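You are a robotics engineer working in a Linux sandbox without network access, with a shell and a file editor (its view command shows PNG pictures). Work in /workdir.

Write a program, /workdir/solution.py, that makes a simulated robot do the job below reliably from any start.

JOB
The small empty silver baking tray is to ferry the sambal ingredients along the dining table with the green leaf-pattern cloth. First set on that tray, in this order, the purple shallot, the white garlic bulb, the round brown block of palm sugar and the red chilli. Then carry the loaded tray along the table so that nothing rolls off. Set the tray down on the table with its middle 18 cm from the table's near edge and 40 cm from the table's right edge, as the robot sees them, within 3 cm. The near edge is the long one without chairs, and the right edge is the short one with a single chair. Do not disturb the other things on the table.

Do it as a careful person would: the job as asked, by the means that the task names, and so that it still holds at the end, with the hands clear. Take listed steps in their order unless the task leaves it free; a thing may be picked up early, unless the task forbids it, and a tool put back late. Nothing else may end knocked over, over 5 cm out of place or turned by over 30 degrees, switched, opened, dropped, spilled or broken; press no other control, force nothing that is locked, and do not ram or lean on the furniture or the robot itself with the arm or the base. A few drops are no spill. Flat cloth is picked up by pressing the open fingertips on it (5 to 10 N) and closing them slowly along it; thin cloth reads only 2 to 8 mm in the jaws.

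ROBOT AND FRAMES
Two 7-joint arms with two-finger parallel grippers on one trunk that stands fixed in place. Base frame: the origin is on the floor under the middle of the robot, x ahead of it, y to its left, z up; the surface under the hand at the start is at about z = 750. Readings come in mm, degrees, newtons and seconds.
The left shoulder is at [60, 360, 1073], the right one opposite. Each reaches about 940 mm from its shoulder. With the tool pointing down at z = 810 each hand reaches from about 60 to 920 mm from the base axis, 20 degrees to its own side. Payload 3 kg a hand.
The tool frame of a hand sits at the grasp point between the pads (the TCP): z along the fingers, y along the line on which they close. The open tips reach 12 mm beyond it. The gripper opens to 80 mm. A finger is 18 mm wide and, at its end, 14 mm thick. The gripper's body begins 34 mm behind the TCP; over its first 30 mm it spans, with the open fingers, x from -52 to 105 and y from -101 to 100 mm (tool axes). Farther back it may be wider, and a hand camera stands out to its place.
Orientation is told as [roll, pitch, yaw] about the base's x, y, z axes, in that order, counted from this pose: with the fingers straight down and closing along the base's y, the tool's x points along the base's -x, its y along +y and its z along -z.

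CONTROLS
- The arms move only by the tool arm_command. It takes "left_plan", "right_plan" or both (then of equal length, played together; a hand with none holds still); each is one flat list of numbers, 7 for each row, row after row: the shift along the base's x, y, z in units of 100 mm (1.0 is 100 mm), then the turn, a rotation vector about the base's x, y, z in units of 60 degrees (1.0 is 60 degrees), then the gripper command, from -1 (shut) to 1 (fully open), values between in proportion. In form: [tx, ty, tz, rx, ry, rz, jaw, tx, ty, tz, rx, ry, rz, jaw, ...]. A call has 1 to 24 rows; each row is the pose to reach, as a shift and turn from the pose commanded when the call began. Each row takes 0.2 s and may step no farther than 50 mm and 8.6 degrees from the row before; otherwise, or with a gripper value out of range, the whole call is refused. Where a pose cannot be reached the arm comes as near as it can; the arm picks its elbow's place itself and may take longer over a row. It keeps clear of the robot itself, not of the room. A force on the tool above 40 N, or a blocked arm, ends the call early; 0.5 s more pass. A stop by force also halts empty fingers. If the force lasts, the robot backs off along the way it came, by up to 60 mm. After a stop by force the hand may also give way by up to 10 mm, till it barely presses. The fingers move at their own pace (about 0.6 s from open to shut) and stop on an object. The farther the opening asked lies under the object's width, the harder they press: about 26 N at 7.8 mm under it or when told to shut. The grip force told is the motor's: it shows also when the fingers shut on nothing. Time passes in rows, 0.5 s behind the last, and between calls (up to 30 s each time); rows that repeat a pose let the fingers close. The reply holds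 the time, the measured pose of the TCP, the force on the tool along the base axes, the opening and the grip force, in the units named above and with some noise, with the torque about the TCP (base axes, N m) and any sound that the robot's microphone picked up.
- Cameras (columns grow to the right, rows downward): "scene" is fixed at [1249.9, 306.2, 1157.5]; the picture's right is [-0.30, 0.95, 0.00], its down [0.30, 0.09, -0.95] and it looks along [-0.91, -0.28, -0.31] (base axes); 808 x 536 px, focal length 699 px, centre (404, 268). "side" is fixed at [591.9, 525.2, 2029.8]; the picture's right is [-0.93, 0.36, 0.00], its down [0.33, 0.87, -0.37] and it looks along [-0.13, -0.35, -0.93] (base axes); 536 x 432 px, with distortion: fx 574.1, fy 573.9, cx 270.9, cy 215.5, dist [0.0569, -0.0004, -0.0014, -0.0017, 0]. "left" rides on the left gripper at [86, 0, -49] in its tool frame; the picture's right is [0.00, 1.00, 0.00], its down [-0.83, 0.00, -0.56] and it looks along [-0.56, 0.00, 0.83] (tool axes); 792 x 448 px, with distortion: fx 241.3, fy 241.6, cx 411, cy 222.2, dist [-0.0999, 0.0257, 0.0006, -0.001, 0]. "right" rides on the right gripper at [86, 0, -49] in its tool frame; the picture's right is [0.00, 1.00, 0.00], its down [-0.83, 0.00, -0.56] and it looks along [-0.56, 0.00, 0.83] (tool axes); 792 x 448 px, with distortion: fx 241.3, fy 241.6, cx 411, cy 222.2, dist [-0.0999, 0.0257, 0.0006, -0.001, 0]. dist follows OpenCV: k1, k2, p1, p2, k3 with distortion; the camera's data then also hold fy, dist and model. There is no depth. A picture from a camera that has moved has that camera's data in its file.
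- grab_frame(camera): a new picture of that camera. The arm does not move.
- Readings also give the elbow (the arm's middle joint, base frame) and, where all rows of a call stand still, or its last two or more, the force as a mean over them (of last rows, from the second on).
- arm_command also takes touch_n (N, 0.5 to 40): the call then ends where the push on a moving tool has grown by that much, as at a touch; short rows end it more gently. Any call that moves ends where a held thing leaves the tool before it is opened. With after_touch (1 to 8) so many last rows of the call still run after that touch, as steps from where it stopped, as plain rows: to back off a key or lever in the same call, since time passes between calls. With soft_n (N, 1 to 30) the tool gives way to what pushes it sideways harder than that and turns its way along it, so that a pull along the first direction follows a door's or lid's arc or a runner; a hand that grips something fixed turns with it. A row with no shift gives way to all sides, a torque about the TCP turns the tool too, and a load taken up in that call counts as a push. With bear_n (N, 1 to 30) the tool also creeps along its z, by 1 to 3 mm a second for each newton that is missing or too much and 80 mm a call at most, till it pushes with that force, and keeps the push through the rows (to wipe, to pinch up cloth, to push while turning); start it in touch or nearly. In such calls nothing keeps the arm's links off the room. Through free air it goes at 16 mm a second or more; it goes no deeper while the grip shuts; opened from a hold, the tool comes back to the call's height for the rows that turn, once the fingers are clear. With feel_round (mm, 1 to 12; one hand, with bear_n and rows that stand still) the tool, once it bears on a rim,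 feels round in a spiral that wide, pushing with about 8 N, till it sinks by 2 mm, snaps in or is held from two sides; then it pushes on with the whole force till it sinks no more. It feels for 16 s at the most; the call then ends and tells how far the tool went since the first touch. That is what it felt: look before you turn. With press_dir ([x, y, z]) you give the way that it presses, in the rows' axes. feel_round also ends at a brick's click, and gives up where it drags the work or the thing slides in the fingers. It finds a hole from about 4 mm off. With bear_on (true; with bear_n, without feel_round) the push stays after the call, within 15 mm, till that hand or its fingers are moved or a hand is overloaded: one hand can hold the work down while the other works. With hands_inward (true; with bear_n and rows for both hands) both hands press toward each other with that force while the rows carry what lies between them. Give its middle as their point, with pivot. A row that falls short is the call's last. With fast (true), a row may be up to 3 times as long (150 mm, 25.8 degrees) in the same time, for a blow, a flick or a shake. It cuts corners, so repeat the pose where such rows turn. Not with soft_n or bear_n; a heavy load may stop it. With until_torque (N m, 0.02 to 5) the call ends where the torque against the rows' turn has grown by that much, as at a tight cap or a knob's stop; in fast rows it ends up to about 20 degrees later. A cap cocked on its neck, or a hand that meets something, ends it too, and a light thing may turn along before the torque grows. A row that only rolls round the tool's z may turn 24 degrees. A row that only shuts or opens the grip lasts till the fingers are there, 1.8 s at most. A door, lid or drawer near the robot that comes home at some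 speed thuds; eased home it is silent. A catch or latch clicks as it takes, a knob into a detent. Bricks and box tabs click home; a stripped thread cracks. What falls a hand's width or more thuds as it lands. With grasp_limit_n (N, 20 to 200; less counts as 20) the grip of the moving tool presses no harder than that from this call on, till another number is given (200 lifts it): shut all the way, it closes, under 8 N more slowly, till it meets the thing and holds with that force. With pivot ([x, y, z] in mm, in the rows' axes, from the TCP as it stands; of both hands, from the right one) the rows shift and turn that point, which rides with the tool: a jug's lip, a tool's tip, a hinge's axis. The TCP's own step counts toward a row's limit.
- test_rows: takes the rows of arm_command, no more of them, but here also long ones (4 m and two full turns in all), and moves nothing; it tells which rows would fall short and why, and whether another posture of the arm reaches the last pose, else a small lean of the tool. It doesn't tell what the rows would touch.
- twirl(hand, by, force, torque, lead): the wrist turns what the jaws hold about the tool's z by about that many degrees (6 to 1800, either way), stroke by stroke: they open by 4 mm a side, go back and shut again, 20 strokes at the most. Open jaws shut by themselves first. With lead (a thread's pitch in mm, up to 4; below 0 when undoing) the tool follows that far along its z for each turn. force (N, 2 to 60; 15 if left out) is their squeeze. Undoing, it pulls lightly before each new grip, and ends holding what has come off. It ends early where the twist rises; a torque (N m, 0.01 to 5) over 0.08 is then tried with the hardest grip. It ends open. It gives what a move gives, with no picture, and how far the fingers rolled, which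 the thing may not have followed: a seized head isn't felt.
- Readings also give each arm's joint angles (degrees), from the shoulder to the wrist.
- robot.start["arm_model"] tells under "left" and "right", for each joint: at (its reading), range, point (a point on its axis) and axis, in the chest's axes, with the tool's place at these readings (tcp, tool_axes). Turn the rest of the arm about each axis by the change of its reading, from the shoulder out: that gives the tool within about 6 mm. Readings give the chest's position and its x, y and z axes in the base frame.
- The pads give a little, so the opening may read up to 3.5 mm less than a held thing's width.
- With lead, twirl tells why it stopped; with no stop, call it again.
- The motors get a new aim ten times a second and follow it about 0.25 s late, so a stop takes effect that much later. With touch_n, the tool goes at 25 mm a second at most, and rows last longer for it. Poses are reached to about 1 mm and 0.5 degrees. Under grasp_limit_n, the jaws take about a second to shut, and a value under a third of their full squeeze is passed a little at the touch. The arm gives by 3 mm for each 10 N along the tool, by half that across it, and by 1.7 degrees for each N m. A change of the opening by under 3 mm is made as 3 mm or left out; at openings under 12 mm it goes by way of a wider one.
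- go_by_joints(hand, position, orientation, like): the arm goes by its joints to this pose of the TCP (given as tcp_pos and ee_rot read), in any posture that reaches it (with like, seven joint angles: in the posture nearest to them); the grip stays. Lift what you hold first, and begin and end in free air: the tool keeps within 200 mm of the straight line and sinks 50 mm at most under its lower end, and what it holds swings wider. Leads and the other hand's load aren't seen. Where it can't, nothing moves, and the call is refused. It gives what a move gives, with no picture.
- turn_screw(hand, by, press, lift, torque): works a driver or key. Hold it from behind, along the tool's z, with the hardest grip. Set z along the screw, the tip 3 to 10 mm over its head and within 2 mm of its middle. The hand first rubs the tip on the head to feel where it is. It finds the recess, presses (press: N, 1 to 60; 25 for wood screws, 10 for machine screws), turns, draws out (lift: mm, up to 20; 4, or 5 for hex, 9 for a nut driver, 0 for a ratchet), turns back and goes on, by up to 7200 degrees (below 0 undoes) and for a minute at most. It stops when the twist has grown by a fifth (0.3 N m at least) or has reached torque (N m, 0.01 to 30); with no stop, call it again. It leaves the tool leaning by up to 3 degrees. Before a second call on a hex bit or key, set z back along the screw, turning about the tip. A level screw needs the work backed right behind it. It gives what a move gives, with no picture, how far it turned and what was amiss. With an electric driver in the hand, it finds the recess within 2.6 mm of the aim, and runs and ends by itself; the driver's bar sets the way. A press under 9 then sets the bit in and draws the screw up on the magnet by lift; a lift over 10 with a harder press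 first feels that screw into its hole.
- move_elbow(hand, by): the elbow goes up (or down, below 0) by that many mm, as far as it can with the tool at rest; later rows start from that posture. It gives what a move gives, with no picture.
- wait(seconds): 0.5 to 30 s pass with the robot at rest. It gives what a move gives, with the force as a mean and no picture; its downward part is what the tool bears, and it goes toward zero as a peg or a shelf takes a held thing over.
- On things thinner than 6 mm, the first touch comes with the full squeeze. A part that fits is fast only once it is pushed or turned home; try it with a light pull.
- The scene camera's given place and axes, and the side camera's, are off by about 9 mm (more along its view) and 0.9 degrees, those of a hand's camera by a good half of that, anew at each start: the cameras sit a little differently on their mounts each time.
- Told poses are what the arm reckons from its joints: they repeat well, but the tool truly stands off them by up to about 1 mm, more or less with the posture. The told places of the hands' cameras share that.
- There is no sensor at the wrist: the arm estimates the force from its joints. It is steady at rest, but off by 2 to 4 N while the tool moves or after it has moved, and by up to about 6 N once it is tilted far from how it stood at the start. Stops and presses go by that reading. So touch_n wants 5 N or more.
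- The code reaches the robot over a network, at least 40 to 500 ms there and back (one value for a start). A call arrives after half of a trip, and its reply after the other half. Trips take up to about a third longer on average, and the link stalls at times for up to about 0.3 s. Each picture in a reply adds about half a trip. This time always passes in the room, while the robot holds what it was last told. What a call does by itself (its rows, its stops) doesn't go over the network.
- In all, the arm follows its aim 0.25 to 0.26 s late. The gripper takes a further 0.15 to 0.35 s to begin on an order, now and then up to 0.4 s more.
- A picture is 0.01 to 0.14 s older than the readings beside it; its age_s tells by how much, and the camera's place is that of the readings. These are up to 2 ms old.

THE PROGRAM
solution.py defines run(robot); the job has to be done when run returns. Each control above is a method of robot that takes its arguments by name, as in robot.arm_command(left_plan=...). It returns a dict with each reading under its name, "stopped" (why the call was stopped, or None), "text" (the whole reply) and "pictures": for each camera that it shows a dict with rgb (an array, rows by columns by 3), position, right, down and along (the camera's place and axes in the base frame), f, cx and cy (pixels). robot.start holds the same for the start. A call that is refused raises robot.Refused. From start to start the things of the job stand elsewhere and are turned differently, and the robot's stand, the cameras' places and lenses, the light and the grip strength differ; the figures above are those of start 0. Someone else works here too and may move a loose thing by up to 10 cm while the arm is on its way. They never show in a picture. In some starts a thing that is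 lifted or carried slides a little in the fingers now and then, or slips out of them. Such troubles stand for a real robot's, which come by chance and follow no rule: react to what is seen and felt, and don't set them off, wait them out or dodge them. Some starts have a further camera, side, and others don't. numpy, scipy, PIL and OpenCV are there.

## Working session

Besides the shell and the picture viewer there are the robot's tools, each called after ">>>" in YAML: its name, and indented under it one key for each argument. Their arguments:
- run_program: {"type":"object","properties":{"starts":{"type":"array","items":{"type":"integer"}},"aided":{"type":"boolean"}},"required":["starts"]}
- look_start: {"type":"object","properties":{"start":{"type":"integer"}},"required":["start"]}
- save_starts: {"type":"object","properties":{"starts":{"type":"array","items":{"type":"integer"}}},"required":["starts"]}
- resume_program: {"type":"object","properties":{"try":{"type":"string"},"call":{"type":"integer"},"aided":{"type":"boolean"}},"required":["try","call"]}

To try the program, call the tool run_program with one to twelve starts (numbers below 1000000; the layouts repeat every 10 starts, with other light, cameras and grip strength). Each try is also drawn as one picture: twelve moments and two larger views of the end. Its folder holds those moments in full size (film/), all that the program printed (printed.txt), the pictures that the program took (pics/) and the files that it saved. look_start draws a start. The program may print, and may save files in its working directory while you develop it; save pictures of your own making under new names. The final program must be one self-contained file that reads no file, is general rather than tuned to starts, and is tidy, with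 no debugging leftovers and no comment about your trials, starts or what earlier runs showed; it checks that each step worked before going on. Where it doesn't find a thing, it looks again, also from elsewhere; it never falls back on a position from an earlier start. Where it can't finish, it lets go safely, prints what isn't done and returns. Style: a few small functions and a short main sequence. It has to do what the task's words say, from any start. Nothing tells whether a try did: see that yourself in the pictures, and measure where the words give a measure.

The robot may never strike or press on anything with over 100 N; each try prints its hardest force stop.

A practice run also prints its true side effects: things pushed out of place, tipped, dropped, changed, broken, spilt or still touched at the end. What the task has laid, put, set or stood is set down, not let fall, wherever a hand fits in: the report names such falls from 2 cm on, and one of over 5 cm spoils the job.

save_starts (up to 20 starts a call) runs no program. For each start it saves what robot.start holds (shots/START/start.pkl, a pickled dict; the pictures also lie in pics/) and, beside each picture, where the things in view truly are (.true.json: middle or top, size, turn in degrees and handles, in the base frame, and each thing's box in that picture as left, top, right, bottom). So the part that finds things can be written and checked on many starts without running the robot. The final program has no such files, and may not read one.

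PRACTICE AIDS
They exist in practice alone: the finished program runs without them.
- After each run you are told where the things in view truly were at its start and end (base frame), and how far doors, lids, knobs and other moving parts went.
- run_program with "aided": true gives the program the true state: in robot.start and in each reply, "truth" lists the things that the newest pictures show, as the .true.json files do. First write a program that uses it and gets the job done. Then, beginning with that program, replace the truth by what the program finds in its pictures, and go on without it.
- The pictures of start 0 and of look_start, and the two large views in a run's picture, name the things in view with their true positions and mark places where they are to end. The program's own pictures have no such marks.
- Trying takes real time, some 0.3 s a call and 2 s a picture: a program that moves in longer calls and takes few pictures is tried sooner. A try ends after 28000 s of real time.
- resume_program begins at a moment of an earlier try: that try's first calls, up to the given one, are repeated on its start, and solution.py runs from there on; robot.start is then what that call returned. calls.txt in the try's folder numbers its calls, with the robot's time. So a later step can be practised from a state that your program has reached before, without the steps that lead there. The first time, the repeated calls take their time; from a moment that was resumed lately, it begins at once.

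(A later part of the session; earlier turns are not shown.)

```bash
cd /workdir && ls runs | tail -30; for s in 52 53 57; do echo "=== $s"; ls runs/022_start$s; cat runs/022_start$s/log.txt | cut -c1-200 | head -90; done
```

```text
014_start62
014_start63
014_start64
014_start65
014_start66
014_start67
014_start68
014_start69
015_start65
016_start65
017_start62
018_start69
019_start60
020_start63
021_start70
021_start71
021_start72
021_start73
021_start74
021_start75
021_start76
021_start77
021_start78
021_start79
022_start50
022_start52
022_start53
022_start56
022_start57
022_start58
=== 52
calls.txt
film
film.png
log.txt
pics
printed.txt
shots.pkl
solution.py
[21]   locate tray #0+12 True [580.2 142.6 750.3  90.3] q [0.12, 0.15, 0.6] err [2.2 0.6] 
[21]   locate shallot #0+12 True [526.4   4.3 750.3   0. ] q [0.21, 0.23, 0.78] err [1.4 1.3] 
[21]   locate garlic #0+12 True [590.2  -7.  750.3   0. ] q [0.17, 0.17, 0.62] err [1.2 1. ] 
[21]   locate palm sugar #0+12 True [ 831.8 -132.   750.3    0. ] q [0.1, 0.13, 0.68] err [3.8 1. ] 
[21]   locate chilli #0+12 True [ 663.9 -228.7  750.3   62.9] q [0.59] err [-1.1 -8.7] 
[38] PLAN shallot 6.4 (('left',), ((0, 0, 16.0),), (0,), 0, 0) [526.4   4.3 766.3   0.    0.   45. ] [628.1 147.9 770.3   0.    0.   15.3] destinations 0.3s
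[41]   locate shallot #12+1 True [525.6   4.5 750.3   0. ] q [0.89] err [0.6 1.5] 
[43]   locate shallot #13+1 True [525.3   4.7 750.3   0. ] q [0.85] err [0.3 1.7] 
[49]    lower left -0.1  [[0.9, -0.5, 0.4]]
[49]      . left [525.0, 4.9, 766.1] [-0.1, 0.2, 45.3] open 29.4 F [0.7, -0.4, 0.6] grip 18.3 
[51] TAKE shallot True
[51]    TRUTH shallot [524.0, 4.0, 770.0] -> [626.0, 147.0, 800.0] tilt 0
[51]      . left [627.9, 147.2, 796.5] [0.0, -0.1, 15.0] open 29.1 F [-0.4, -1.6, -0.3] grip 17.8 
[54]   locate tray #14+1 True [581.4 143.4 750.3  90.1] q [0.6] err [3.4 1.4] 
[54]    TRUTH shallot [626.0, 147.0, 800.0] -> [626.0, 147.0, 774.0] tilt 0
[54]      . left [627.8, 147.7, 770.1] [0.1, -0.1, 15.1] open 29.1 F [0.3, -0.1, 0.5] grip 16.9 touch
[58]    lower left -0.2 touch [[0.3, -0.1, 0.5]]
[58] BRING shallot True
[62]   locate shallot #15+1 True [627.2 148.5 754.3  15.1] q [0.95] err [1.2 1.5] 
[62] PLAN garlic 2.2 (('left',), ((0, 0, 19.0),), (0,), 0, 0) [590.2  -7.  769.3   0.    0.   45. ] [536.1 154.4 773.3   0.    0.   15.3] destinations 0.2s
[66]   locate garlic #16+1 True [589.5  -7.  750.3   0. ] q [0.64] err [0.5 1. ] 
[68]   locate garlic #17+1 True [589.7  -6.3 750.3   0. ] q [0.56] err [0.7 1.7] 
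[74]    lower left -1.3  [[0.3, -0.8, -0.9]]
[74]      . left [590.1, -6.1, 768.2] [0.3, 0.0, 45.1] open 49.0 F [-0.3, -0.3, -0.6] grip 18.8 
[76] TAKE garlic True
[76]    TRUTH garlic bulb [588.0, -8.0, 774.0] -> [579.0, 19.0, 823.0] tilt 0
[76]      . left [581.0, 20.1, 817.2] [0.1, -0.1, 39.8] open 49.0 F [-0.6, -0.2, 0.1] grip 19.3 
[78] FAULT False slip garlic ('left',) [[581.   20.1 817.2   0.1  -0.1  39.8]]
[78]    TRUTH garlic bulb [579.0, 19.0, 823.0] -> [564.0, 17.0, 776.0] tilt 32
[81]      . left [581.0, 19.8, 842.2] [0.1, -0.1, 39.8] open 0.0 F [0.5, 0.7, -1.4] grip 19.2 
[84] BRING garlic False
[112]   locate tray #18+12 True [580.3 143.3 750.3  89.9] q [0.59] err [2.3 1.3] 
[112]   locate shallot #18+12 True [628.  148.3 754.3  14.7] q [0.83] err [2.  0.3] 
[112]   locate garlic #18+12 True [567.6  14.4 750.3  39.8] q [0.47] err [ 5.6 -2.6] MOVED
[112]   locate palm sugar #18+12 True [ 831.7 -132.   750.3    0. ] q [0.67] err [3.7 1. ] 
[112]   locate chilli #18+12 True [ 664.  -228.4  750.3   62.6] q [0.57] err [-1.  -8.4] 
[112] FAULT False belief garlic 88
[121] PLAN garlic 2.5 (('left',), ((0, 0, 19.0),), (0,), 0, 0) [501.7 -44.3 769.3   0.    0.   30.4] [536.3 155.4 773.3   0.    0.   14.9] destinations 0.2s
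[124]   locate garlic #30+1 True [571.8  18.1 750.3  30. ] q [0.08, 0.09, 0.23, 0.4, 0.09, 0.23, 0.09] err [9.8 1.1] MOVED
[124] TAKE garlic False
[126] PLAN garlic 5.0 (('left',), ((0, 0, 19.0),), (0,), 0, 0) [571.8  18.1 769.3   0.    0.  -90. ] [536.3 155.4 773.3   0.    0.   14.9] destinations 0.1s
[131]   locate garlic #31+1 True [568.    9.7 750.3  30. ] q [0.63] err [ 6.  -7.3] 
[133]   locate garlic #32+1 True [568.8   7.7 750.3  30. ] q [0.64] err [ 6.8 -9.3] 
[139]    lower left -0.5  [[0.7, 0.6, 0.8]]
[139]      . left [570.1, 7.1, 768.9] [-0.1, -0.1, -89.9] open 43.7 F [0.8, 0.7, 0.6] grip 20.3 
[141] TAKE garlic True
[141]    TRUTH garlic bulb [565.0, 18.0, 776.0] -> [525.0, 154.0, 807.0] tilt 38
[141]      . left [536.1, 156.4, 799.7] [0.1, -0.2, -15.3] open 43.7 F [-0.5, -1.4, 0.0] grip 19.4 
[144]   locate tray #33+1 True [583.  143.1 750.3  89.8] q [0.84] err [5.  1.1] 
[144]    TRUTH garlic bulb [525.0, 154.0, 807.0] -> [525.0, 154.0, 780.0] tilt 38
[144]      . left [536.0, 155.9, 772.9] [0.1, -0.2, -15.4] open 43.7 F [0.4, -0.4, 0.4] grip 19.6 touch
[149]    lower left -0.4 touch [[0.4, -0.4, 0.4]]
[149] BRING garlic True
[149]    TRUTH garlic bulb [525.0, 154.0, 780.0] -> [536.0, 161.0, 778.0] tilt 0
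[153]   locate garlic #34+1 True [536.6 161.4 754.3 -15.4] q [0.61] err [0.6 0.4] 
[158] PLAN palm sugar 15.5 (('right',), ((0, 0, 28.8),), (0,), -8, 0) [ 831.7 -132.   779.1    0.    -8.   -30. ] [583.2 111.3 783.1   0.   -8.   -0.1] destinations 0.2s
[163]   locate palm sugar #35+1 True [ 830.5 -131.7  750.3    0. ] q [0.86] err [2.5 1.3] 
[165]   locate palm sugar #36+1 True [ 830.7 -132.1  750.3    0. ] q [0.82] err [2.7 0.9] 
[171]    lower right -0.3  [[1.2, -0.3, -0.6]]
[171]      . right [830.9, -132.1, 778.9] [0.0, -8.0, -29.6] open 58.6 F [0.6, -0.3, -1.3] grip 19.4 
[173] TAKE palm sugar True
[173]    TRUTH palm sugar block [829.0, -132.0, 773.0] -> [725.0, -31.0, 798.0] tilt 0
[173]      . right [727.1, -31.2, 804.4] [-0.3, -7.9, -23.6] open 58.6 F [1.7, -5.1, -3.9] grip 19.5 
[175] FAULT False slip palm sugar ('right',) [[727.1 -31.2 804.4  -0.3  -7.9 -23.6]]
[175]    TRUTH palm sugar block [725.0, -31.0, 798.0] -> [724.0, -31.0, 772.0] tilt 0
[177]      . right [726.9, -31.2, 830.1] [-0.1, -8.1, -23.7] open 0.0 F [-0.1, -1.7, -2.0] grip 0.1 
[181] BRING palm sugar False
[207]   locate tray #37+12 True [580.  143.4 750.3  90.3] q [0.6] err [2.  1.4] 
[207]   locate shallot #37+12 True [627.9 148.5 754.3  15.1] q [0.83] err [1.9 0.5] 
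[207]   locate garlic #37+12 True [536.4 162.2 754.3 -14.9] q [0.58] err [0.4 1.2] 
[207]   locate palm sugar #37+12 True [727.  -29.6 750.3 -23.7] q [0.65] err [3.  1.4] 
[207]   locate chilli #37+12 True [ 663.6 -228.9  750.3   63. ] q [0.6] err [-1.4 -8.9] 
[214] PLAN palm sugar 2.4 (('left',), ((0, 0, 28.0),), (0,), 0, 0) [727.  -29.6 778.3   0.    0.   36.3] [583.2 111.4 782.3   0.    0.    0.3] destinations 0.2s
[218]   locate palm sugar #49+1 True [725.8 -28.5 750.3 -23.7] q [0.71] err [1.8 2.5] 
[220]   locate palm sugar #50+1 True [726.3 -28.6 750.3 -23.7] q [0.7] err [2.3 2.4] 
[227]    lower left 1.1  [[-1.5, 0.4, -0.3]]
[227]      . left [725.7, -28.3, 779.5] [0.2, 0.0, 36.1] open 57.0 F [-1.8, 0.7, -0.3] grip 19.3 
[229] TAKE palm sugar True
[229]    TRUTH palm sugar block [724.0, -30.0, 773.0] -> [580.0, 111.0, 801.0] tilt 0
[229]      . left [583.0, 111.2, 808.5] [-0.1, 0.2, 0.6] open 57.0 F [-1.3, -0.3, -2.5] grip 18.9 
[232]   locate tray #51+1 True [578.6 143.3 750.3  90.4] q [0.89] err [0.6 1.3] 
[232]    TRUTH palm sugar block [580.0, 111.0, 802.0] -> [581.0, 111.0, 777.0] tilt 0
[232]      . left [583.6, 110.8, 783.8] [0.0, 0.0, 0.6] open 57.0 F [-0.6, 0.3, -1.5] grip 19.2 touch
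[236]    lower left 1.5 touch [[-0.6, 0.3, -1.5]]
[236] BRING palm sugar True
[239]   locate palm sugar #52+1 True [584.1 112.6 754.3   0.6] q [0.68] err [3.1 1.6] 
[247] PLAN chilli 14.9 (('right',), ((0, 0, 14.5),), (0,), 0, 0) [ 663.6 -228.9  764.8    0.     0.    63. ] [579.7 205.4 768.8   0.    0.    0.3] destinations 1.3s
[251]   locate chilli #53+1 True [ 663.6 -226.   750.3   61.3] q [0.71] err [-1.4 -6. ] 
[253]   locate chilli #54+1 True [ 663.  -224.6  750.3   61. ] q [0.79] err [-2.  -4.6] 
[260]    lower right -1.5 touch [[0.4, -0.1, -0.3]]
=== 53
calls.txt
film
film.png
log.txt
pics
printed.txt
shots.pkl
solution.py
[18]   locate tray #0+12 True [537.8 121.7 749.1  90.2] q [0.12, 0.16, 0.6] err [0.8 1.7] 
[18]   locate shallot #0+12 True [ 587.8 -100.1  749.1    0. ] q [0.24, 0.18, 0.76] err [-1.2  1.9] 
[18]   locate garlic #0+12 True [ 466.6 -195.4  749.1    0. ] q [0.18, 0.2, 0.6] err [-0.4  1.6] 
[18]   locate palm sugar #0+12 True [ 680.7 -104.7  749.1    0. ] q [0.1, 0.12, 0.65] err [-0.3  1.3] 
[18]   locate chilli #0+12 True [ 613.  -208.4  749.1  145. ] q [0.14, 0.61] err [10.  -3.4] 
[34] PLAN shallot 2.3 (('left',), ((0, 0, 16.0),), (0,), 0, 0) [ 587.8 -100.1  765.1    0.     0.    30. ] [585.7 126.9 769.1   0.    0.   15.2] destinations 0.2s
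[37]   locate shallot #12+1 True [ 587.7 -100.7  749.1    0. ] q [0.92] err [-1.3  1.3] 
[38]   locate shallot #13+1 True [ 587.4 -100.6  749.1    0. ] q [0.78] err [-1.6  1.4] 
[43]    lower left 0.3  [[-1.6, -0.8, 0.2]]
[43]      . left [587.4, -100.6, 765.4] [-0.1, 0.0, 30.0] open 27.9 F [-1.6, -0.9, 0.2] grip 17.6 
[46] TAKE shallot True
[46]    TRUTH shallot [588.0, -100.0, 770.0] -> [587.0, 126.0, 799.0] tilt 0
[46]      . left [585.3, 126.5, 794.7] [0.3, 0.1, 15.4] open 27.0 F [-0.5, 0.4, -0.4] grip 17.5 
[48]   locate tray #14+1 True [537.7 122.6 749.1  89.9] q [0.7] err [0.7 2.6] 
[48]    TRUTH shallot [587.0, 127.0, 799.0] -> [587.0, 127.0, 774.0] tilt 0
[48]      . left [585.4, 126.8, 769.3] [0.3, 0.0, 15.5] open 27.0 F [-1.0, 0.1, 1.3] grip 16.6 touch
[52]    lower left 0.2 touch [[-1.0, 0.1, 1.3]]
[52] BRING shallot True
[55]   locate shallot #15+1 True [586.  128.1 753.1  15.5] q [0.91] err [-1.   1.1] 
[55] PLAN garlic 2.2 (('left',), ((0, 0, 19.0),), (0,), 0, 0) [ 466.6 -195.4  768.1    0.     0.    15. ] [493.7 133.5 772.1   0.    0.    0.2] destinations 0.2s
[59]   locate garlic #16+1 True [ 466.1 -195.5  749.1    0. ] q [0.65] err [-0.9  1.5] 
[61]   locate garlic #17+1 True [ 465.7 -194.8  749.1    0. ] q [0.53] err [-1.3  2.2] 
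[66]    lower left -0.4  [[-0.2, -1.2, 1.5]]
[66]      . left [466.2, -194.7, 767.8] [-0.2, 0.0, 15.0] open 46.1 F [-0.2, -1.1, 1.4] grip 17.5 
[68] TAKE garlic True
[68]    TRUTH garlic bulb [466.0, -195.0, 774.0] -> [493.0, 132.0, 809.0] tilt 1
[68]      . left [493.1, 132.8, 802.3] [0.1, 0.0, 0.0] open 46.1 F [-0.5, -1.2, 0.4] grip 17.5 
[72]   locate tray #18+1 True [541.3 122.6 749.1  90.3] q [0.86] err [4.3 2.6] 
[72]    TRUTH garlic bulb [493.0, 133.0, 809.0] -> [494.0, 133.0, 778.0] tilt 1
[72]      . left [493.9, 133.5, 771.9] [0.1, 0.0, 0.0] open 46.1 F [-1.5, 0.6, 2.0] grip 17.4 touch
[76]    lower left -0.2 touch [[-1.5, 0.6, 2.0]]
[76] BRING garlic True
[80]   locate garlic #19+1 True [492.6 135.1 753.1   0. ] q [0.53] err [-1.4  2.1] 
[80] PLAN palm sugar 2.3 (('left',), ((0, 0, 28.0),), (0,), 0, 0) [ 680.7 -104.7  777.1    0.     0.     0. ] [540.9  89.7 781.1   0.    0.    0.2] destinations 0.2s
[83]   locate palm sugar #20+1 True [ 681.  -104.1  749.1    0. ] q [0.73] err [-0.   1.9] 
[85]   locate palm sugar #21+1 True [ 681.7 -104.3  749.1    0. ] q [0.68] err [0.7 1.7] 
[90]    lower left -0.5  [[0.1, -1.0, 2.0]]
[90]      . left [681.8, -104.6, 776.5] [0.3, 0.1, 0.0] open 56.4 F [-2.0, 0.5, 2.0] grip 18.0 
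[92] TAKE palm sugar True
[92]    TRUTH palm sugar block [681.0, -105.0, 773.0] -> [581.0, 32.0, 821.0] tilt 0
[92]      . left [581.8, 32.2, 824.8] [0.1, -0.1, 0.0] open 56.4 F [-0.1, -0.2, -0.5] grip 17.8 
[95] FAULT False slip palm sugar ('left',) [[581.8  32.2 824.8   0.1  -0.1   0. ]]
[95]    TRUTH palm sugar block [581.0, 32.0, 821.0] -> [577.0, 61.0, 788.0] tilt 51
[96]    TRUTH palm sugar block [577.0, 61.0, 788.0] -> [571.0, 87.0, 781.0] tilt 91
[97]      . left [582.2, 32.1, 850.4] [0.1, -0.1, 0.0] open 0.0 F [-0.9, 0.1, 0.7] grip 0.0 
[101] BRING palm sugar False
[121]   locate tray #22+12 True [538.1 121.8 749.1  90. ] q [0.6] err [1.1 1.8] 
[121]   locate shallot #22+12 True [587.5 128.4 753.1  15.2] q [0.55, 0.22, 0.22, 0.55] err [0.5 1.4] 
[121]   locate garlic #22+12 True [492.3 134.7 753.1  -0.3] q [0.59] err [-1.7  1.7] 
[121]   locate palm sugar #22+12 True [569.8  93.9 753.1   0. ] q [0.36, 0.12, 0.12, 0.36] err [-1.2  6.9] MOVED
[121]   locate chilli #22+12 True [ 612.9 -208.3  749.1  145.3] q [0.61] err [ 9.9 -3.3] 
[121] FAULT False belief palm sugar 28
[129] PLAN palm sugar 27.3 (('left',), ((0, 0, 28.0),), (0,), 0, 0) [590.9 111.7 781.1   0.    0.  -67.8] [541.1  89.8 781.1   0.    0.   -0. ] destinations 0.2s
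[134]   locate palm sugar #34+1 True [573.1  82.2 753.1   7.2] q [0.74] err [ 2.1 -4.8] MOVED
[134] TAKE palm sugar False
[140] PLAN chilli 5.8 (('right',), ((0, 0, 14.5),), (0,), 0, 180) [ 612.9 -208.3  763.6    0.     0.   -34.7] [538.2 173.8 767.6   0.    0.   -0. ] destinations 0.8s
[145]   locate chilli #35+1 True [ 610.5 -207.8  749.1  143.3] q [0.77] err [ 7.5 -2.8] 
[146]   locate chilli #36+1 True [ 610.3 -208.   749.1  143. ] q [0.74] err [ 7.3 -3. ] 
[152]    lower right -1.4 touch [[0.8, -0.8, -0.7]]
[154]      . right [610.1, -207.7, 763.7] [-0.1, 0.0, -37.1] open 12.3 F [0.8, -0.9, -2.2] grip 18.1 
[156] TAKE chilli True
[156]    TRUTH chilli [604.0, -205.0, 758.0] -> [531.0, 172.0, 814.0] tilt 0
[156]      . right [538.2, 174.0, 820.1] [0.4, 0.0, -0.1] open 12.2 F [1.5, -1.2, -0.2] grip 17.7 
[160]   locate tray #37+1 True [535.3 122.8 749.1  90. ] q [0.8] err [-1.7  2.8] 
[160]    TRUTH chilli [531.0, 172.0, 814.0] -> [532.0, 172.0, 767.0] tilt 0
[160]      . right [538.8, 173.9, 773.2] [0.3, 0.1, -0.1] open 12.2 F [2.1, 0.0, -0.8] grip 17.7 
[166]    TRUTH chilli [532.0, 172.0, 767.0] -> [530.0, 172.0, 762.0] tilt 0
[166]      . right [536.9, 173.8, 768.0] [0.2, 0.0, -0.2] open 12.2 F [0.0, -0.7, -2.5] grip 17.5 touch
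[167]    lower right 0.4 touch [[0.0, -0.7, -2.5]]
[167] BRING chilli True
[171]   locate chilli #38+1 True [ 540.2  176.6  753.1 -181.4] q [0.8] err [9.2 3.6] 
[190]   locate tray #39+12 True [537.8 122.1 749.1  89.9] q [0.58] err [0.8 2.1] 
[190]   locate shallot #39+12 True [587.8 128.6 753.1  15.2] q [0.56, 0.19, 0.22, 0.56] err [0.8 1.6] 
[190]   locate garlic #39+12 True [492.4 135.3 753.1  -0.3] q [0.63] err [-1.6  2.3] 
[190]   locate palm sugar #39+12 True [570.6  94.5 753.1   7.1] q [0.37, 0.14, 0.13, 0.37] err [-1.4  7.5] MOVED
[190]   locate chilli #39+12 True [ 540.9  176.1  753.1 -179.8] q [0.65] err [9.9 3.1] 
[190] PLAN tray 3.8 (('left', 'right'), ((98, -48, 20.0), (-98, 48, 20.0)), (-15, 15), 0, -90) [585.9 220.1 769.1 -15.    0.   -0.1 489.7  24.2 769.1  15.    0.   -0.1] [ 654.4 -128.3  769.1  -15.    
[190]      gap 115 [584.9, 219.5, 891.3] [217.0, 336.1, 1359.0] [252.0, -324.1, 1335.0]
[202]   locate tray #51+2 True [536.7 123.7 749.1  90.4] q [0.65] err [-0.3  3.7] 
[202]      gap 115 [585.0, 222.8, 814.6] [264.9, 334.0, 1326.0] [295.0, -309.0, 1293.9]
[204]      gap 112 [584.5, 222.4, 768.7] [294.3, 333.0, 1300.1] [313.1, -292.9, 1267.9]
[208]    lower left -0.4 touch [[0.1, 0.2, 0.7], [1.1, -0.2, 0.4]]
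[208]      gap 112 [584.3, 222.5, 769.8] [293.0, 333.1, 1300.0] [313.0, -292.9, 1269.1]
[209]    TRUTH cake tin [537.0, 120.0, 761.0] -> [537.0, 124.0, 762.0] tilt 0
[209]      gap 107 [584.5, 223.0, 769.2] [292.0, 330.1, 1301.1] [310.9, -291.0, 1269.9]
[209]      . left [584.5, 223.0, 769.2] [-13.9, -0.1, 0.2] open 6.9 F [-2.4, 2.8, 1.4] grip 37.2 
[209]      . right [490.7, 24.1, 770.4] [14.3, 0.0, 0.0] open 6.3 F [1.2, -2.8, -0.6] grip 37.0 
[210] TAKE tray True
[210]    TRUTH shallot [588.0, 130.0, 775.0] -> [655.0, -212.0, 804.0] tilt 1
[210]    TRUTH garlic bulb [494.0, 136.0, 779.0] -> [561.0, -206.0, 809.0] tilt 1
=== 57
calls.txt
film
film.png
log.txt
pics
printed.txt
shots.pkl
solution.py
[15]   locate tray #0+12 True [514.5 342.8 749.4  90.6] q [0.12, 0.18, 0.53] err [ 2.5 -0.2] 
[15]   locate shallot #0+12 True [486.6 203.9 749.4   0. ] q [0.2, 0.16, 0.8] err [ 2.6 -0.1] 
[15]   locate garlic #0+12 True [ 575.  -202.2  749.4    0. ] q [0.19, 0.18, 0.66] err [ 2.  -0.2] 
[15]   locate palm sugar #0+12 True [477.2  31.  749.4   0. ] q [0.11, 0.12, 0.69] err [1.2 0. ] 
[15]   locate chilli #0+12 True [ 739.  -102.2  749.4  215.5] q [0.12, 0.13, 0.53] err [9.  6.8] 
[15] FAULT False belief shallot 71
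[33] PLAN shallot 6.4 (('left',), ((0, 0, 16.0),), (0,), 0, 0) [503.9 273.2 765.4   0.    0.  -81.1] [562.4 348.3 769.4   0.    0.   15.6] destinations 0.5s
[38]   locate shallot #12+1 True [485.8 203.9 749.4  -6. ] q [0.0, 0.82] err [ 1.8 -0.1] MOVED
[38] TAKE shallot False
[39] PLAN shallot 3.0 (('left',), ((0, 0, 16.0),), (0,), 0, 0) [485.8 203.9 765.4   0.    0.  -81. ] [562.4 348.3 769.4   0.    0.  -14.4] destinations 0.4s
[41]   locate shallot #13+1 True [485.6 203.9 749.4  -6. ] q [0.86] err [ 1.6 -0.1] 
[42]   locate shallot #14+1 True [485.7 203.2 749.4  -6. ] q [0.85] err [ 1.7 -0.8] 
[48]    lower left -0.4  [[-0.6, 0.5, -0.2]]
[48]      . left [485.1, 203.5, 764.8] [-0.1, 0.2, -80.9] open 30.0 F [-0.8, 0.2, -0.9] grip 18.6 
[50] TAKE shallot True
[50]    TRUTH shallot [485.0, 204.0, 770.0] -> [534.0, 296.0, 808.0] tilt 1
[50]      . left [535.3, 295.8, 802.7] [-0.2, -0.4, -38.8] open 30.0 F [-0.1, -2.6, -1.2] grip 18.6 
[52] FAULT False slip shallot ('left',) [[535.3 295.8 802.7  -0.2  -0.4 -38.8]]
[52]    TRUTH shallot [534.0, 296.0, 808.0] -> [533.0, 295.0, 774.0] tilt 0
[54]      . left [534.6, 295.2, 828.1] [-0.2, -0.1, -38.8] open 0.0 F [0.7, 0.0, -1.6] grip 26.3 
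[57] BRING shallot False
[80]   locate tray #15+12 True [514.7 342.6 749.4  90.2] q [0.53, 0.12, 0.19, 0.53] err [ 2.7 -0.4] 
[80]   locate shallot #15+12 True [535.  294.3 753.4 -39.1] q [0.81] err [ 2.  -0.7] 
[80]   locate garlic #15+12 True [ 574.9 -201.9  749.4    0. ] q [0.67] err [1.9 0.1] 
[80]   locate palm sugar #15+12 True [476.7  31.2 749.4   0. ] q [0.68] err [0.7 0.2] 
[80]   locate chilli #15+12 True [ 739.4 -101.8  749.4  215.9] q [0.5] err [9.4 7.2] 
[88] PLAN shallot 3.9 (('left',), ((0, 0, 16.0),), (0,), 0, 0) [535.  294.3 769.4   0.    0.   35.9] [562.7 347.8 769.4   0.    0.   15.2] destinations 0.4s
[92]   locate shallot #27+1 True [534.6 295.  753.4 -39.1] q [0.91] err [1.6 0. ] 
[95]   locate shallot #28+1 True [534.3 295.1 753.4 -39.1] q [0.88] err [1.3 0.1] 
[100]    lower left -0.9  [[-0.9, -0.2, -0.8]]
[100]      . left [533.9, 295.5, 768.5] [-0.2, 0.3, 35.8] open 30.4 F [-0.7, -0.1, -0.9] grip 19.2 
[102] TAKE shallot True
[102]    TRUTH shallot [533.0, 295.0, 774.0] -> [561.0, 348.0, 801.0] tilt 0
[102]      . left [562.5, 348.2, 795.8] [0.1, -0.1, 15.5] open 30.4 F [0.6, 0.1, -1.9] grip 18.9 
[104]   locate tray #29+1 True [515.3 344.9 749.4  90.3] q [0.6] err [3.3 1.9] 
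[104]    TRUTH shallot [562.0, 348.0, 801.0] -> [561.0, 348.0, 774.0] tilt 0
[104]      . left [562.5, 348.2, 768.7] [0.1, -0.1, 15.4] open 30.4 F [0.1, 0.4, -0.7] grip 18.8 touch
[108]    lower left -0.7 touch [[0.1, 0.4, -0.7]]
[108] BRING shallot True
[111]   locate shallot #30+1 True [563.  348.  753.4  15.4] q [0.93] err [ 2. -0.] 
[111] FAULT False belief garlic 96
[111] PLAN garlic 2.7 (('left',), ((0, 0, 19.0),), (0,), 0, 0) [ 527.8 -117.8  768.4    0.     0.     4.6] [470.6 354.5 772.4   0.    0.   15.2] destinations 0.3s
[116]   locate garlic #31+1 True [ 575.3 -202.   749.4    5. ] q [0.0, 0.11, 0.12, 0.64] err [2.3 0. ] MOVED
[116] TAKE garlic False
[118] PLAN garlic 2.4 (('left',), ((0, 0, 19.0),), (0,), 0, 0) [ 575.3 -202.   768.4    0.     0.     5. ] [470.6 354.5 772.4   0.    0.    0.2] destinations 0.2s
[120]   locate garlic #32+1 True [ 574.7 -202.   749.4    5. ] q [0.73] err [ 1.7 -0. ] 
[122]   locate garlic #33+1 True [ 575.1 -201.9  749.4    5. ] q [0.63] err [2.1 0.1] 
[127]    lower left -0.5  [[-0.6, 0.3, 0.5]]
[127]      . left [574.8, -201.4, 767.9] [-0.1, -0.1, 5.3] open 49.0 F [-0.6, 0.5, 0.3] grip 18.7 
[129] TAKE garlic True
[129]    TRUTH garlic bulb [573.0, -201.0, 774.0] -> [469.0, 354.0, 805.0] tilt 0
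[129]      . left [470.4, 354.4, 798.5] [0.0, 0.3, 0.3] open 49.0 F [0.1, -0.6, -0.4] grip 19.2 
[134]   locate tray #34+1 True [516.2 343.9 749.4  90.1] q [0.78] err [4.2 0.9] 
[134]    TRUTH garlic bulb [468.0, 354.0, 805.0] -> [469.0, 354.0, 778.0] tilt 0
[134]      . left [470.8, 354.4, 771.7] [0.1, 0.2, 0.4] open 49.0 F [0.5, 0.0, -0.2] grip 19.0 touch
[138]    lower left -0.7 touch [[0.5, 0.0, -0.2]]
[138] BRING garlic True
[142]   locate garlic #35+1 True [470.7 354.6 753.4   0.4] q [0.46] err [1.7 0.6] 
[142] FAULT False belief tray 35
[142] PLAN palm sugar 2.6 (('left',), ((0, 0, 28.0),), (0,), 0, 0) [476.7  31.2 777.4   0.    0.    0. ] [551.9 293.9 781.4   0.    0.    6.7] destinations 0.2s
[146]   locate palm sugar #36+1 True [479.8  30.7 749.4   0. ] q [0.83] err [ 3.8 -0.3] 
[148]   locate palm sugar #37+1 True [478.9  31.5 749.4   0. ] q [0.82] err [2.9 0.5] 
[153]    lower left -0.8  [[0.6, 1.0, 0.6]]
[153]      . left [478.6, 32.4, 776.7] [0.2, -0.1, 0.0] open 55.2 F [-0.8, 0.5, -1.0] grip 18.1 
[155] TAKE palm sugar True
[155]    TRUTH palm sugar block [476.0, 32.0, 773.0] -> [530.0, 224.0, 821.0] tilt 0
[155]      . left [532.5, 223.6, 825.6] [-0.1, -0.1, 4.6] open 55.2 F [1.1, 0.5, -3.3] grip 17.6 
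[158] FAULT False slip palm sugar ('left',) [[532.5 223.6 825.6  -0.1  -0.1   4.6]]
[158]    TRUTH palm sugar block [530.0, 224.0, 821.0] -> [531.0, 214.0, 782.0] tilt 28
[161]      . left [532.2, 223.8, 850.6] [-0.1, -0.1, 4.6] open 0.1 F [-1.3, 1.3, -1.3] grip 0.1 
[165] BRING palm sugar False
[186]   locate tray #38+12 True [514.9 343.5 749.4  89.9] q [0.54, 0.13, 0.19, 0.54] err [2.9 0.5] MOVED
[186]   locate shallot #38+12 True [562.9 347.3 753.4  15.1] q [0.81] err [ 1.9 -0.7] 
[186]   locate garlic #38+12 True [470.6 354.  753.4   0.1] q [0.62] err [ 1.6 -0. ] 
[186]   locate palm sugar #38+12 True [531.5 219.1 749.4   4.6] q [0.34, 0.11, 0.12, 0.34] err [0.5 5.1] 
[186]   locate chilli #38+12 True [ 739.2 -101.6  749.4  216. ] q [0.52] err [9.2 7.4] 
[195] PLAN palm sugar 7.0 (('left',), ((0, 0, 28.0),), (0,), 0, 0) [531.5 219.1 777.4   0.    0.  -85.4] [517.8 311.5 781.4   0.    0.   -0.1] destinations 0.2s
[201]   locate palm sugar #50+1 True [533.8 209.4 749.4   4.6] q [0.55] err [ 2.8 -4.6] MOVED
[203]   locate palm sugar #51+1 True [531.  211.  749.4   4.6] q [0.5] err [-0. -3.] 
[208]    lower left 1.5 touch [[-0.5, 1.8, 0.2]]
[208]      . left [531.4, 210.4, 779.0] [0.1, 0.0, -85.3] open 56.2 F [-0.7, 1.8, 0.0] grip 19.5 
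[210] TAKE palm sugar True
[210]    TRUTH palm sugar block [531.0, 213.0, 782.0] -> [515.0, 312.0, 811.0] tilt 27
[210]      . left [517.7, 311.7, 807.9] [0.2, 0.1, -0.3] open 56.2 F [-0.1, -0.1, -4.1] grip 19.6 
[214]   locate tray #52+1 True [512.9 344.6 749.4  90.4] q [0.88] err [0.9 1.6] 
[214]    TRUTH palm sugar block [515.0, 312.0, 811.0] -> [515.0, 312.0, 786.0] tilt 27
[214]      . left [517.8, 311.7, 782.8] [0.2, 0.1, -0.4] open 56.0 F [1.1, 0.4, -1.7] grip 19.8 touch
[218]    lower left 1.4 touch [[1.1, 0.4, -1.7]]
[218] BRING palm sugar True
[218]    TRUTH palm sugar block [515.0, 312.0, 786.0] -> [504.0, 313.0, 776.0] tilt 0
```

```bash
cd /workdir && cat src/y_faults.py; cat src/z_debug.py; cat build.sh
```

```text
# ---- fault injection (practice only)
_rng = None
_prepare0, _carry0 = prepare, carry
_done = set()
def prepare(scene, name):
    global _rng
    if _rng is None: _rng = np.random.default_rng(int(abs(scene.table.sum()) * 1000) % 100000)
    if ('m', name) not in _done and _rng.random() < 0.4:
        _done.add(('m', name)); who = name if _rng.random() < 0.6 else 'tray'
        a, d = _rng.uniform(0, 7), _rng.uniform(25, 100)
        scene.note(who, scene.places[who] + [d * np.cos(a), d * np.sin(a), 0, _rng.uniform(-10, 10)]); _say('FAULT False belief', who, round(d))
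    return _prepare0(scene, name)
def carry(scene, name, grip, poses):
    if ('s', name) in _done or _rng.random() > 0.55: return _carry0(scene, name, grip, poses)
    _done.add(('s', name)); arms = scene.arms; follow = arms.follow
    def part(hands, path, **k):
        n = max(2, int(len(path) * _rng.uniform(0.2, 1.1))); follow(hands, path[:n], **k)
        h = (hands[_rng.integers(len(hands))],); _say('FAULT False slip', name, h, arms.poses(h))
        arms.follow = follow; arms.grip(h, arms.opening(h[0]) + 25); arms.rise(hands, arms.level(hands) + (0 if name == 'tray' else 25)); arms.grip(h, 0)
    arms.follow = part
    return _carry0(scene, name, grip, poses)


# ---- debugging
import pickle, time as _time
np.set_printoptions(suppress=True, linewidth=200, precision=1)
_NM = {'shallot': 'shallot', 'garlic': 'garlic bulb', 'palm sugar': 'palm sugar block', 'chilli': 'chilli', 'tray': 'cake tin'}
_LOG, _TRUTH, _SHOTS, _S = [], {}, [], {}
import numpy as np, pickle
from scipy.spatial.transform import Rotation as _R
def _fk(model, q):
    P, A = np.array(model['point'], float), np.array(model['axis'], float); T = np.array(model['tcp'], float)
    for i in range(7):
        R = _R.from_rotvec(A[i] / np.linalg.norm(A[i]) * np.radians(q[i] - model['at'][i])).as_matrix(); o = P[i].copy()
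        P[i + 1:] = (P[i + 1:] - o) @ R.T + o; A[i + 1:] = A[i + 1:] @ R.T; T = (T - o) @ R.T + o
    return P + [0, 0, 1073], A, T + [0, 0, 1073]
def _balls(hand, W, a6, f, T, t):
    n = a6 * (-1 if hand == 'left' else 1)
    caps = [(W + 85 * n, W + 85 * n - 60 * f, 47), (W + 85 * n - 60 * f, W + 60 * n - 200 * f, 38), (W - 200 * f, W - 384 * f, 62),
            (W, T - 209 * t, 50), (T - 120 * t, T - 250 * t, 47)]
    return np.array([[*(a + (b - a) * s), r] for a, b, r in caps for s in np.linspace(0, 1, 9)])
def _gap(a, b):
    return (np.linalg.norm(a[:, None, :3] - b[None, :, :3], axis=2) - a[:, None, 3] - b[None, :, 3]).min()
def _arm_gap(model, reading):
    out = []
    for h in ('left', 'right'):
        P, A, T = _fk(model[h], reading[h + '_joint angles']); sg = -1 if h == 'left' else 1
        out.append(_balls(h, P[4], A[5], A[4] * sg, T, A[6] * sg))
    return _gap(*out)
_MODEL = {'left': {'at': [11.86, 5.01, 5.2, 122.52, -0.56, 52.51, 17.43], 'range': [[-164.0, 164.0], [-99.0, 99.0], [-164.0, 164.0], [6.0, 174.0], [-164.0, 164.0], [-33.0, 179.0], [-209.0, 119.0]], 'point': [[60.0, 360.0, 0.0], [60.0, 360.0, 0.0], [87.0, 354.3, 314.8], [165.6, 330.2, 307.6], [504.4, 224.9, 139.2], [504.4, 224.9, 139.2], [588.4, 198.6, 32.2]], 'axis': [[0.0, 0.0, -1.0], [0.2056, 0.9786, 0.0], [-0.0855, 0.018, -0.9962], [0.2931, 0.9561, -0.0079], [-0.757, 0.2371, 0.6089], [0.2988, 0.9543, -0.0002], [0.0004, 0.0, 1.0]], 'slides': [False, False, False, False, False, False, False], 'tcp': [588.4, 198.6, -67.8], 'tool_axes': [[-1.0, -0.0008, 0.0004], [-0.0008, 1.0, 0.0], [-0.0004, 0.0, -1.0]]}, 'right': {'at': [5.14, -13.78, 4.67, 137.15, 1.51, 56.37, 8.79], 'range': [[-164.0, 164.0], [-99.0, 99.0], [-164.0, 164.0], [6.0, 174.0], [-164.0, 164.0], [-33.0, 179.0], [-209.0, 119.0]],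 'point': [[60.0, -360.0, 0.0], [60.0, -360.0, 0.0], [-15.0, -366.7, 306.9], [64.0, -352.9, 326.5], [425.2, -294.1, 183.9], [425.2, -294.1, 183.9], [512.5, -280.2, 77.3]], 'axis': [[0.0, 0.0, 1.0], [-0.0896, 0.996, 0.0], [-0.2372, -0.0214, 0.9712], [-0.1682, 0.9856, -0.0194], [0.8246, 0.1299, -0.5506], [-0.1539, 0.9881, 0.0026], [0.0035, 0.0031, -1.0]], 'slides': [False, False, False, False, False, False, False], 'tcp': [512.9, -279.9, -22.7], 'tool_axes': [[-1.0, -0.001, -0.0035], [-0.001, 1.0, 0.0031], [0.0035, 0.0031, -1.0]]}}
def _say(*a):
    _LOG.append(f"[{_S['arms'].reading['time_s']:.0f}] " + ' '.join(str(x) for x in a))
class _Proxy:
    def __init__(s, r): s.r = r; s.start = r.start; s.Refused = r.Refused
    def __getattr__(s, k):
        f = getattr(s.r, k)
        def g(**kw):
            out = f(**kw)
            for t in out.get('truth') or []:
                if 'centre' in t and t['name'] in _NM.values():
                    old = _TRUTH.get(t['name'])
                    if old and np.linalg.norm(np.subtract(old['centre'], t['centre'])) > 4: _say('   TRUTH', t['name'], old['centre'], '->', t['centre'], 'tilt', t.get('tilt'))
                    _TRUTH[t['name']] = t
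            if k == 'arm_command':
                h = [x for x in HANDS if x + '_plan' in kw]
                lean = [l for l in out['text'].split('\n') if 'leant' in l or 'lean' in l or 'touch' in l and 'stopped' not in l]
                if lean: _say('LEAN False', lean)
                gap = _arm_gap(s.start['arm_model'], out) if 'arm_model' in s.start else _arm_gap(_MODEL, out)
                if gap < 150: _say('     gap', round(gap), out['left_tcp_pos'], out['left_elbow'], out['right_elbow'])
                if out['stopped'] and 'as much as was asked' not in out['stopped']: _say('STOP', out['stopped'], [l for l in out['text'].split('\n') if 'sound' in l.lower() or 'force' in l])
                elif 'sound' in out['text'].lower() or 'thud' in out['text']: _say('SOUND', [l for l in out['text'].split('\n') if 'sound' in l.lower() or 'thud' in l])
                for x in h:
                    if _S['arms'].jaws[x] == 0: _say('     .', x, out[x + '_tcp_pos'], out[x + '_ee_rot'], 'open', out[x + '_opening'], 'F', out[x + '_ft_force'], 'grip', out[x + '_finger_force'], 'touch' if out['stopped'] else '')
            if k == 'test_rows' and 'every row' not in out['text']: _say('TEST', out['text'][:300])
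            return out
        return g
_look = Scene.look
def _look2(self, hand):
    v = _look(self, hand); sc = _S['scene']
    _SHOTS.append(dict(jpg=cv2.imencode('.png', v.rgb)[1], pic=dict(position=v.told[0], right=v.told[1][:, 0], down=v.told[1][:, 1], along=v.told[1][:, 2], f=v.focal[0], fy=v.focal[1], cx=v.centre[0], cy=v.centre[1], dist=v.dist), hand=hand, pose=v.pose, opening=self.arms.opening(hand), blinds=v.blinds, truth=dict(_TRUTH), places=dict(sc.places), held=None, time=self.arms.reading['time_s']))
    v.n = len(_SHOTS) - 1
    return v
Scene.look = _look2
_refine, _Q = refine, []
def refine(views, thing, place):
    r = _refine(views, thing, place); _Q.append(round(r[1], 2)); return r
_locate = Scene.locate
def _locate2(self, name, views, ground):
    _Q.clear(); before = self.places.get(name); p = _locate(self, name, views, ground); t = _TRUTH.get(_NM[name]); ok = p is not None
    _say('  locate', name, f'#{views[0].n}+{len(views)}', ok, p, 'q', [float(q) for q in _Q], 'err', (p[:2] - t['centre'][:2]) if t and ok else '', 'MOVED' if ok and before is not None and np.linalg.norm((p - before)[:2]) > 10 else '')
    return p
Scene.locate = _locate2
_plan = prepare
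def prepare(scene, name):
    t = _time.process_time(); r = _plan(scene, name); _say('PLAN', name, round(r.cost, 1), tuple(r.grip)[1:], r.start.ravel(), r.end.ravel(), r.targets.__name__, f'{_time.process_time() - t:.1f}s'); return r
_take = take
def take(scene, name, plan):
    r = _take(scene, name, plan); _say('TAKE', name, r); return r
_bring = bring
def bring(scene, name, plan):
    r = _bring(scene, name, plan); _say('BRING', name, r); return r
_lower = Arms.lower
def _lower2(self, *a):
    r = _lower(self, *a); _say('   lower', a[0][0], round(float(r), 1), 'touch' if self.reading['stopped'] else '', [self.reading[x + '_ft_force'] for x in a[0]]); return r
Arms.lower = _lower2
_init = Scene.__init__
def _init2(self, arms): _init(self, arms); _S.update(scene=self, arms=arms)
Scene.__init__ = _init2
_run = run
def run(robot):
    try:
        _run(_Proxy(robot))
    finally:
        sc = _S['scene']; _say('END table', sc.table, 'goal', sc.goal() if sc.table is not None else None)
        open('log.txt', 'w').write('\n'.join(_LOG) + '\n')
        pickle.dump(dict(shots=_SHOTS, mounts=sc.mounts, table=sc.table, clutter=sc.clutter), open('shots.pkl', 'wb'))
#!/bin/sh
cd /workdir
case "$1" in
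debug) cat src/a_head.py src/b_act.py src/z_debug.py > solution.py;;
faults) cat src/a_head.py src/b_act.py src/z_debug.py src/y_faults.py > solution.py;;
*) cat src/a_head.py src/b_act.py > solution.py;;
esac
python3 -m py_compile solution.py && wc -l solution.py; rm -rf __pycache__
```

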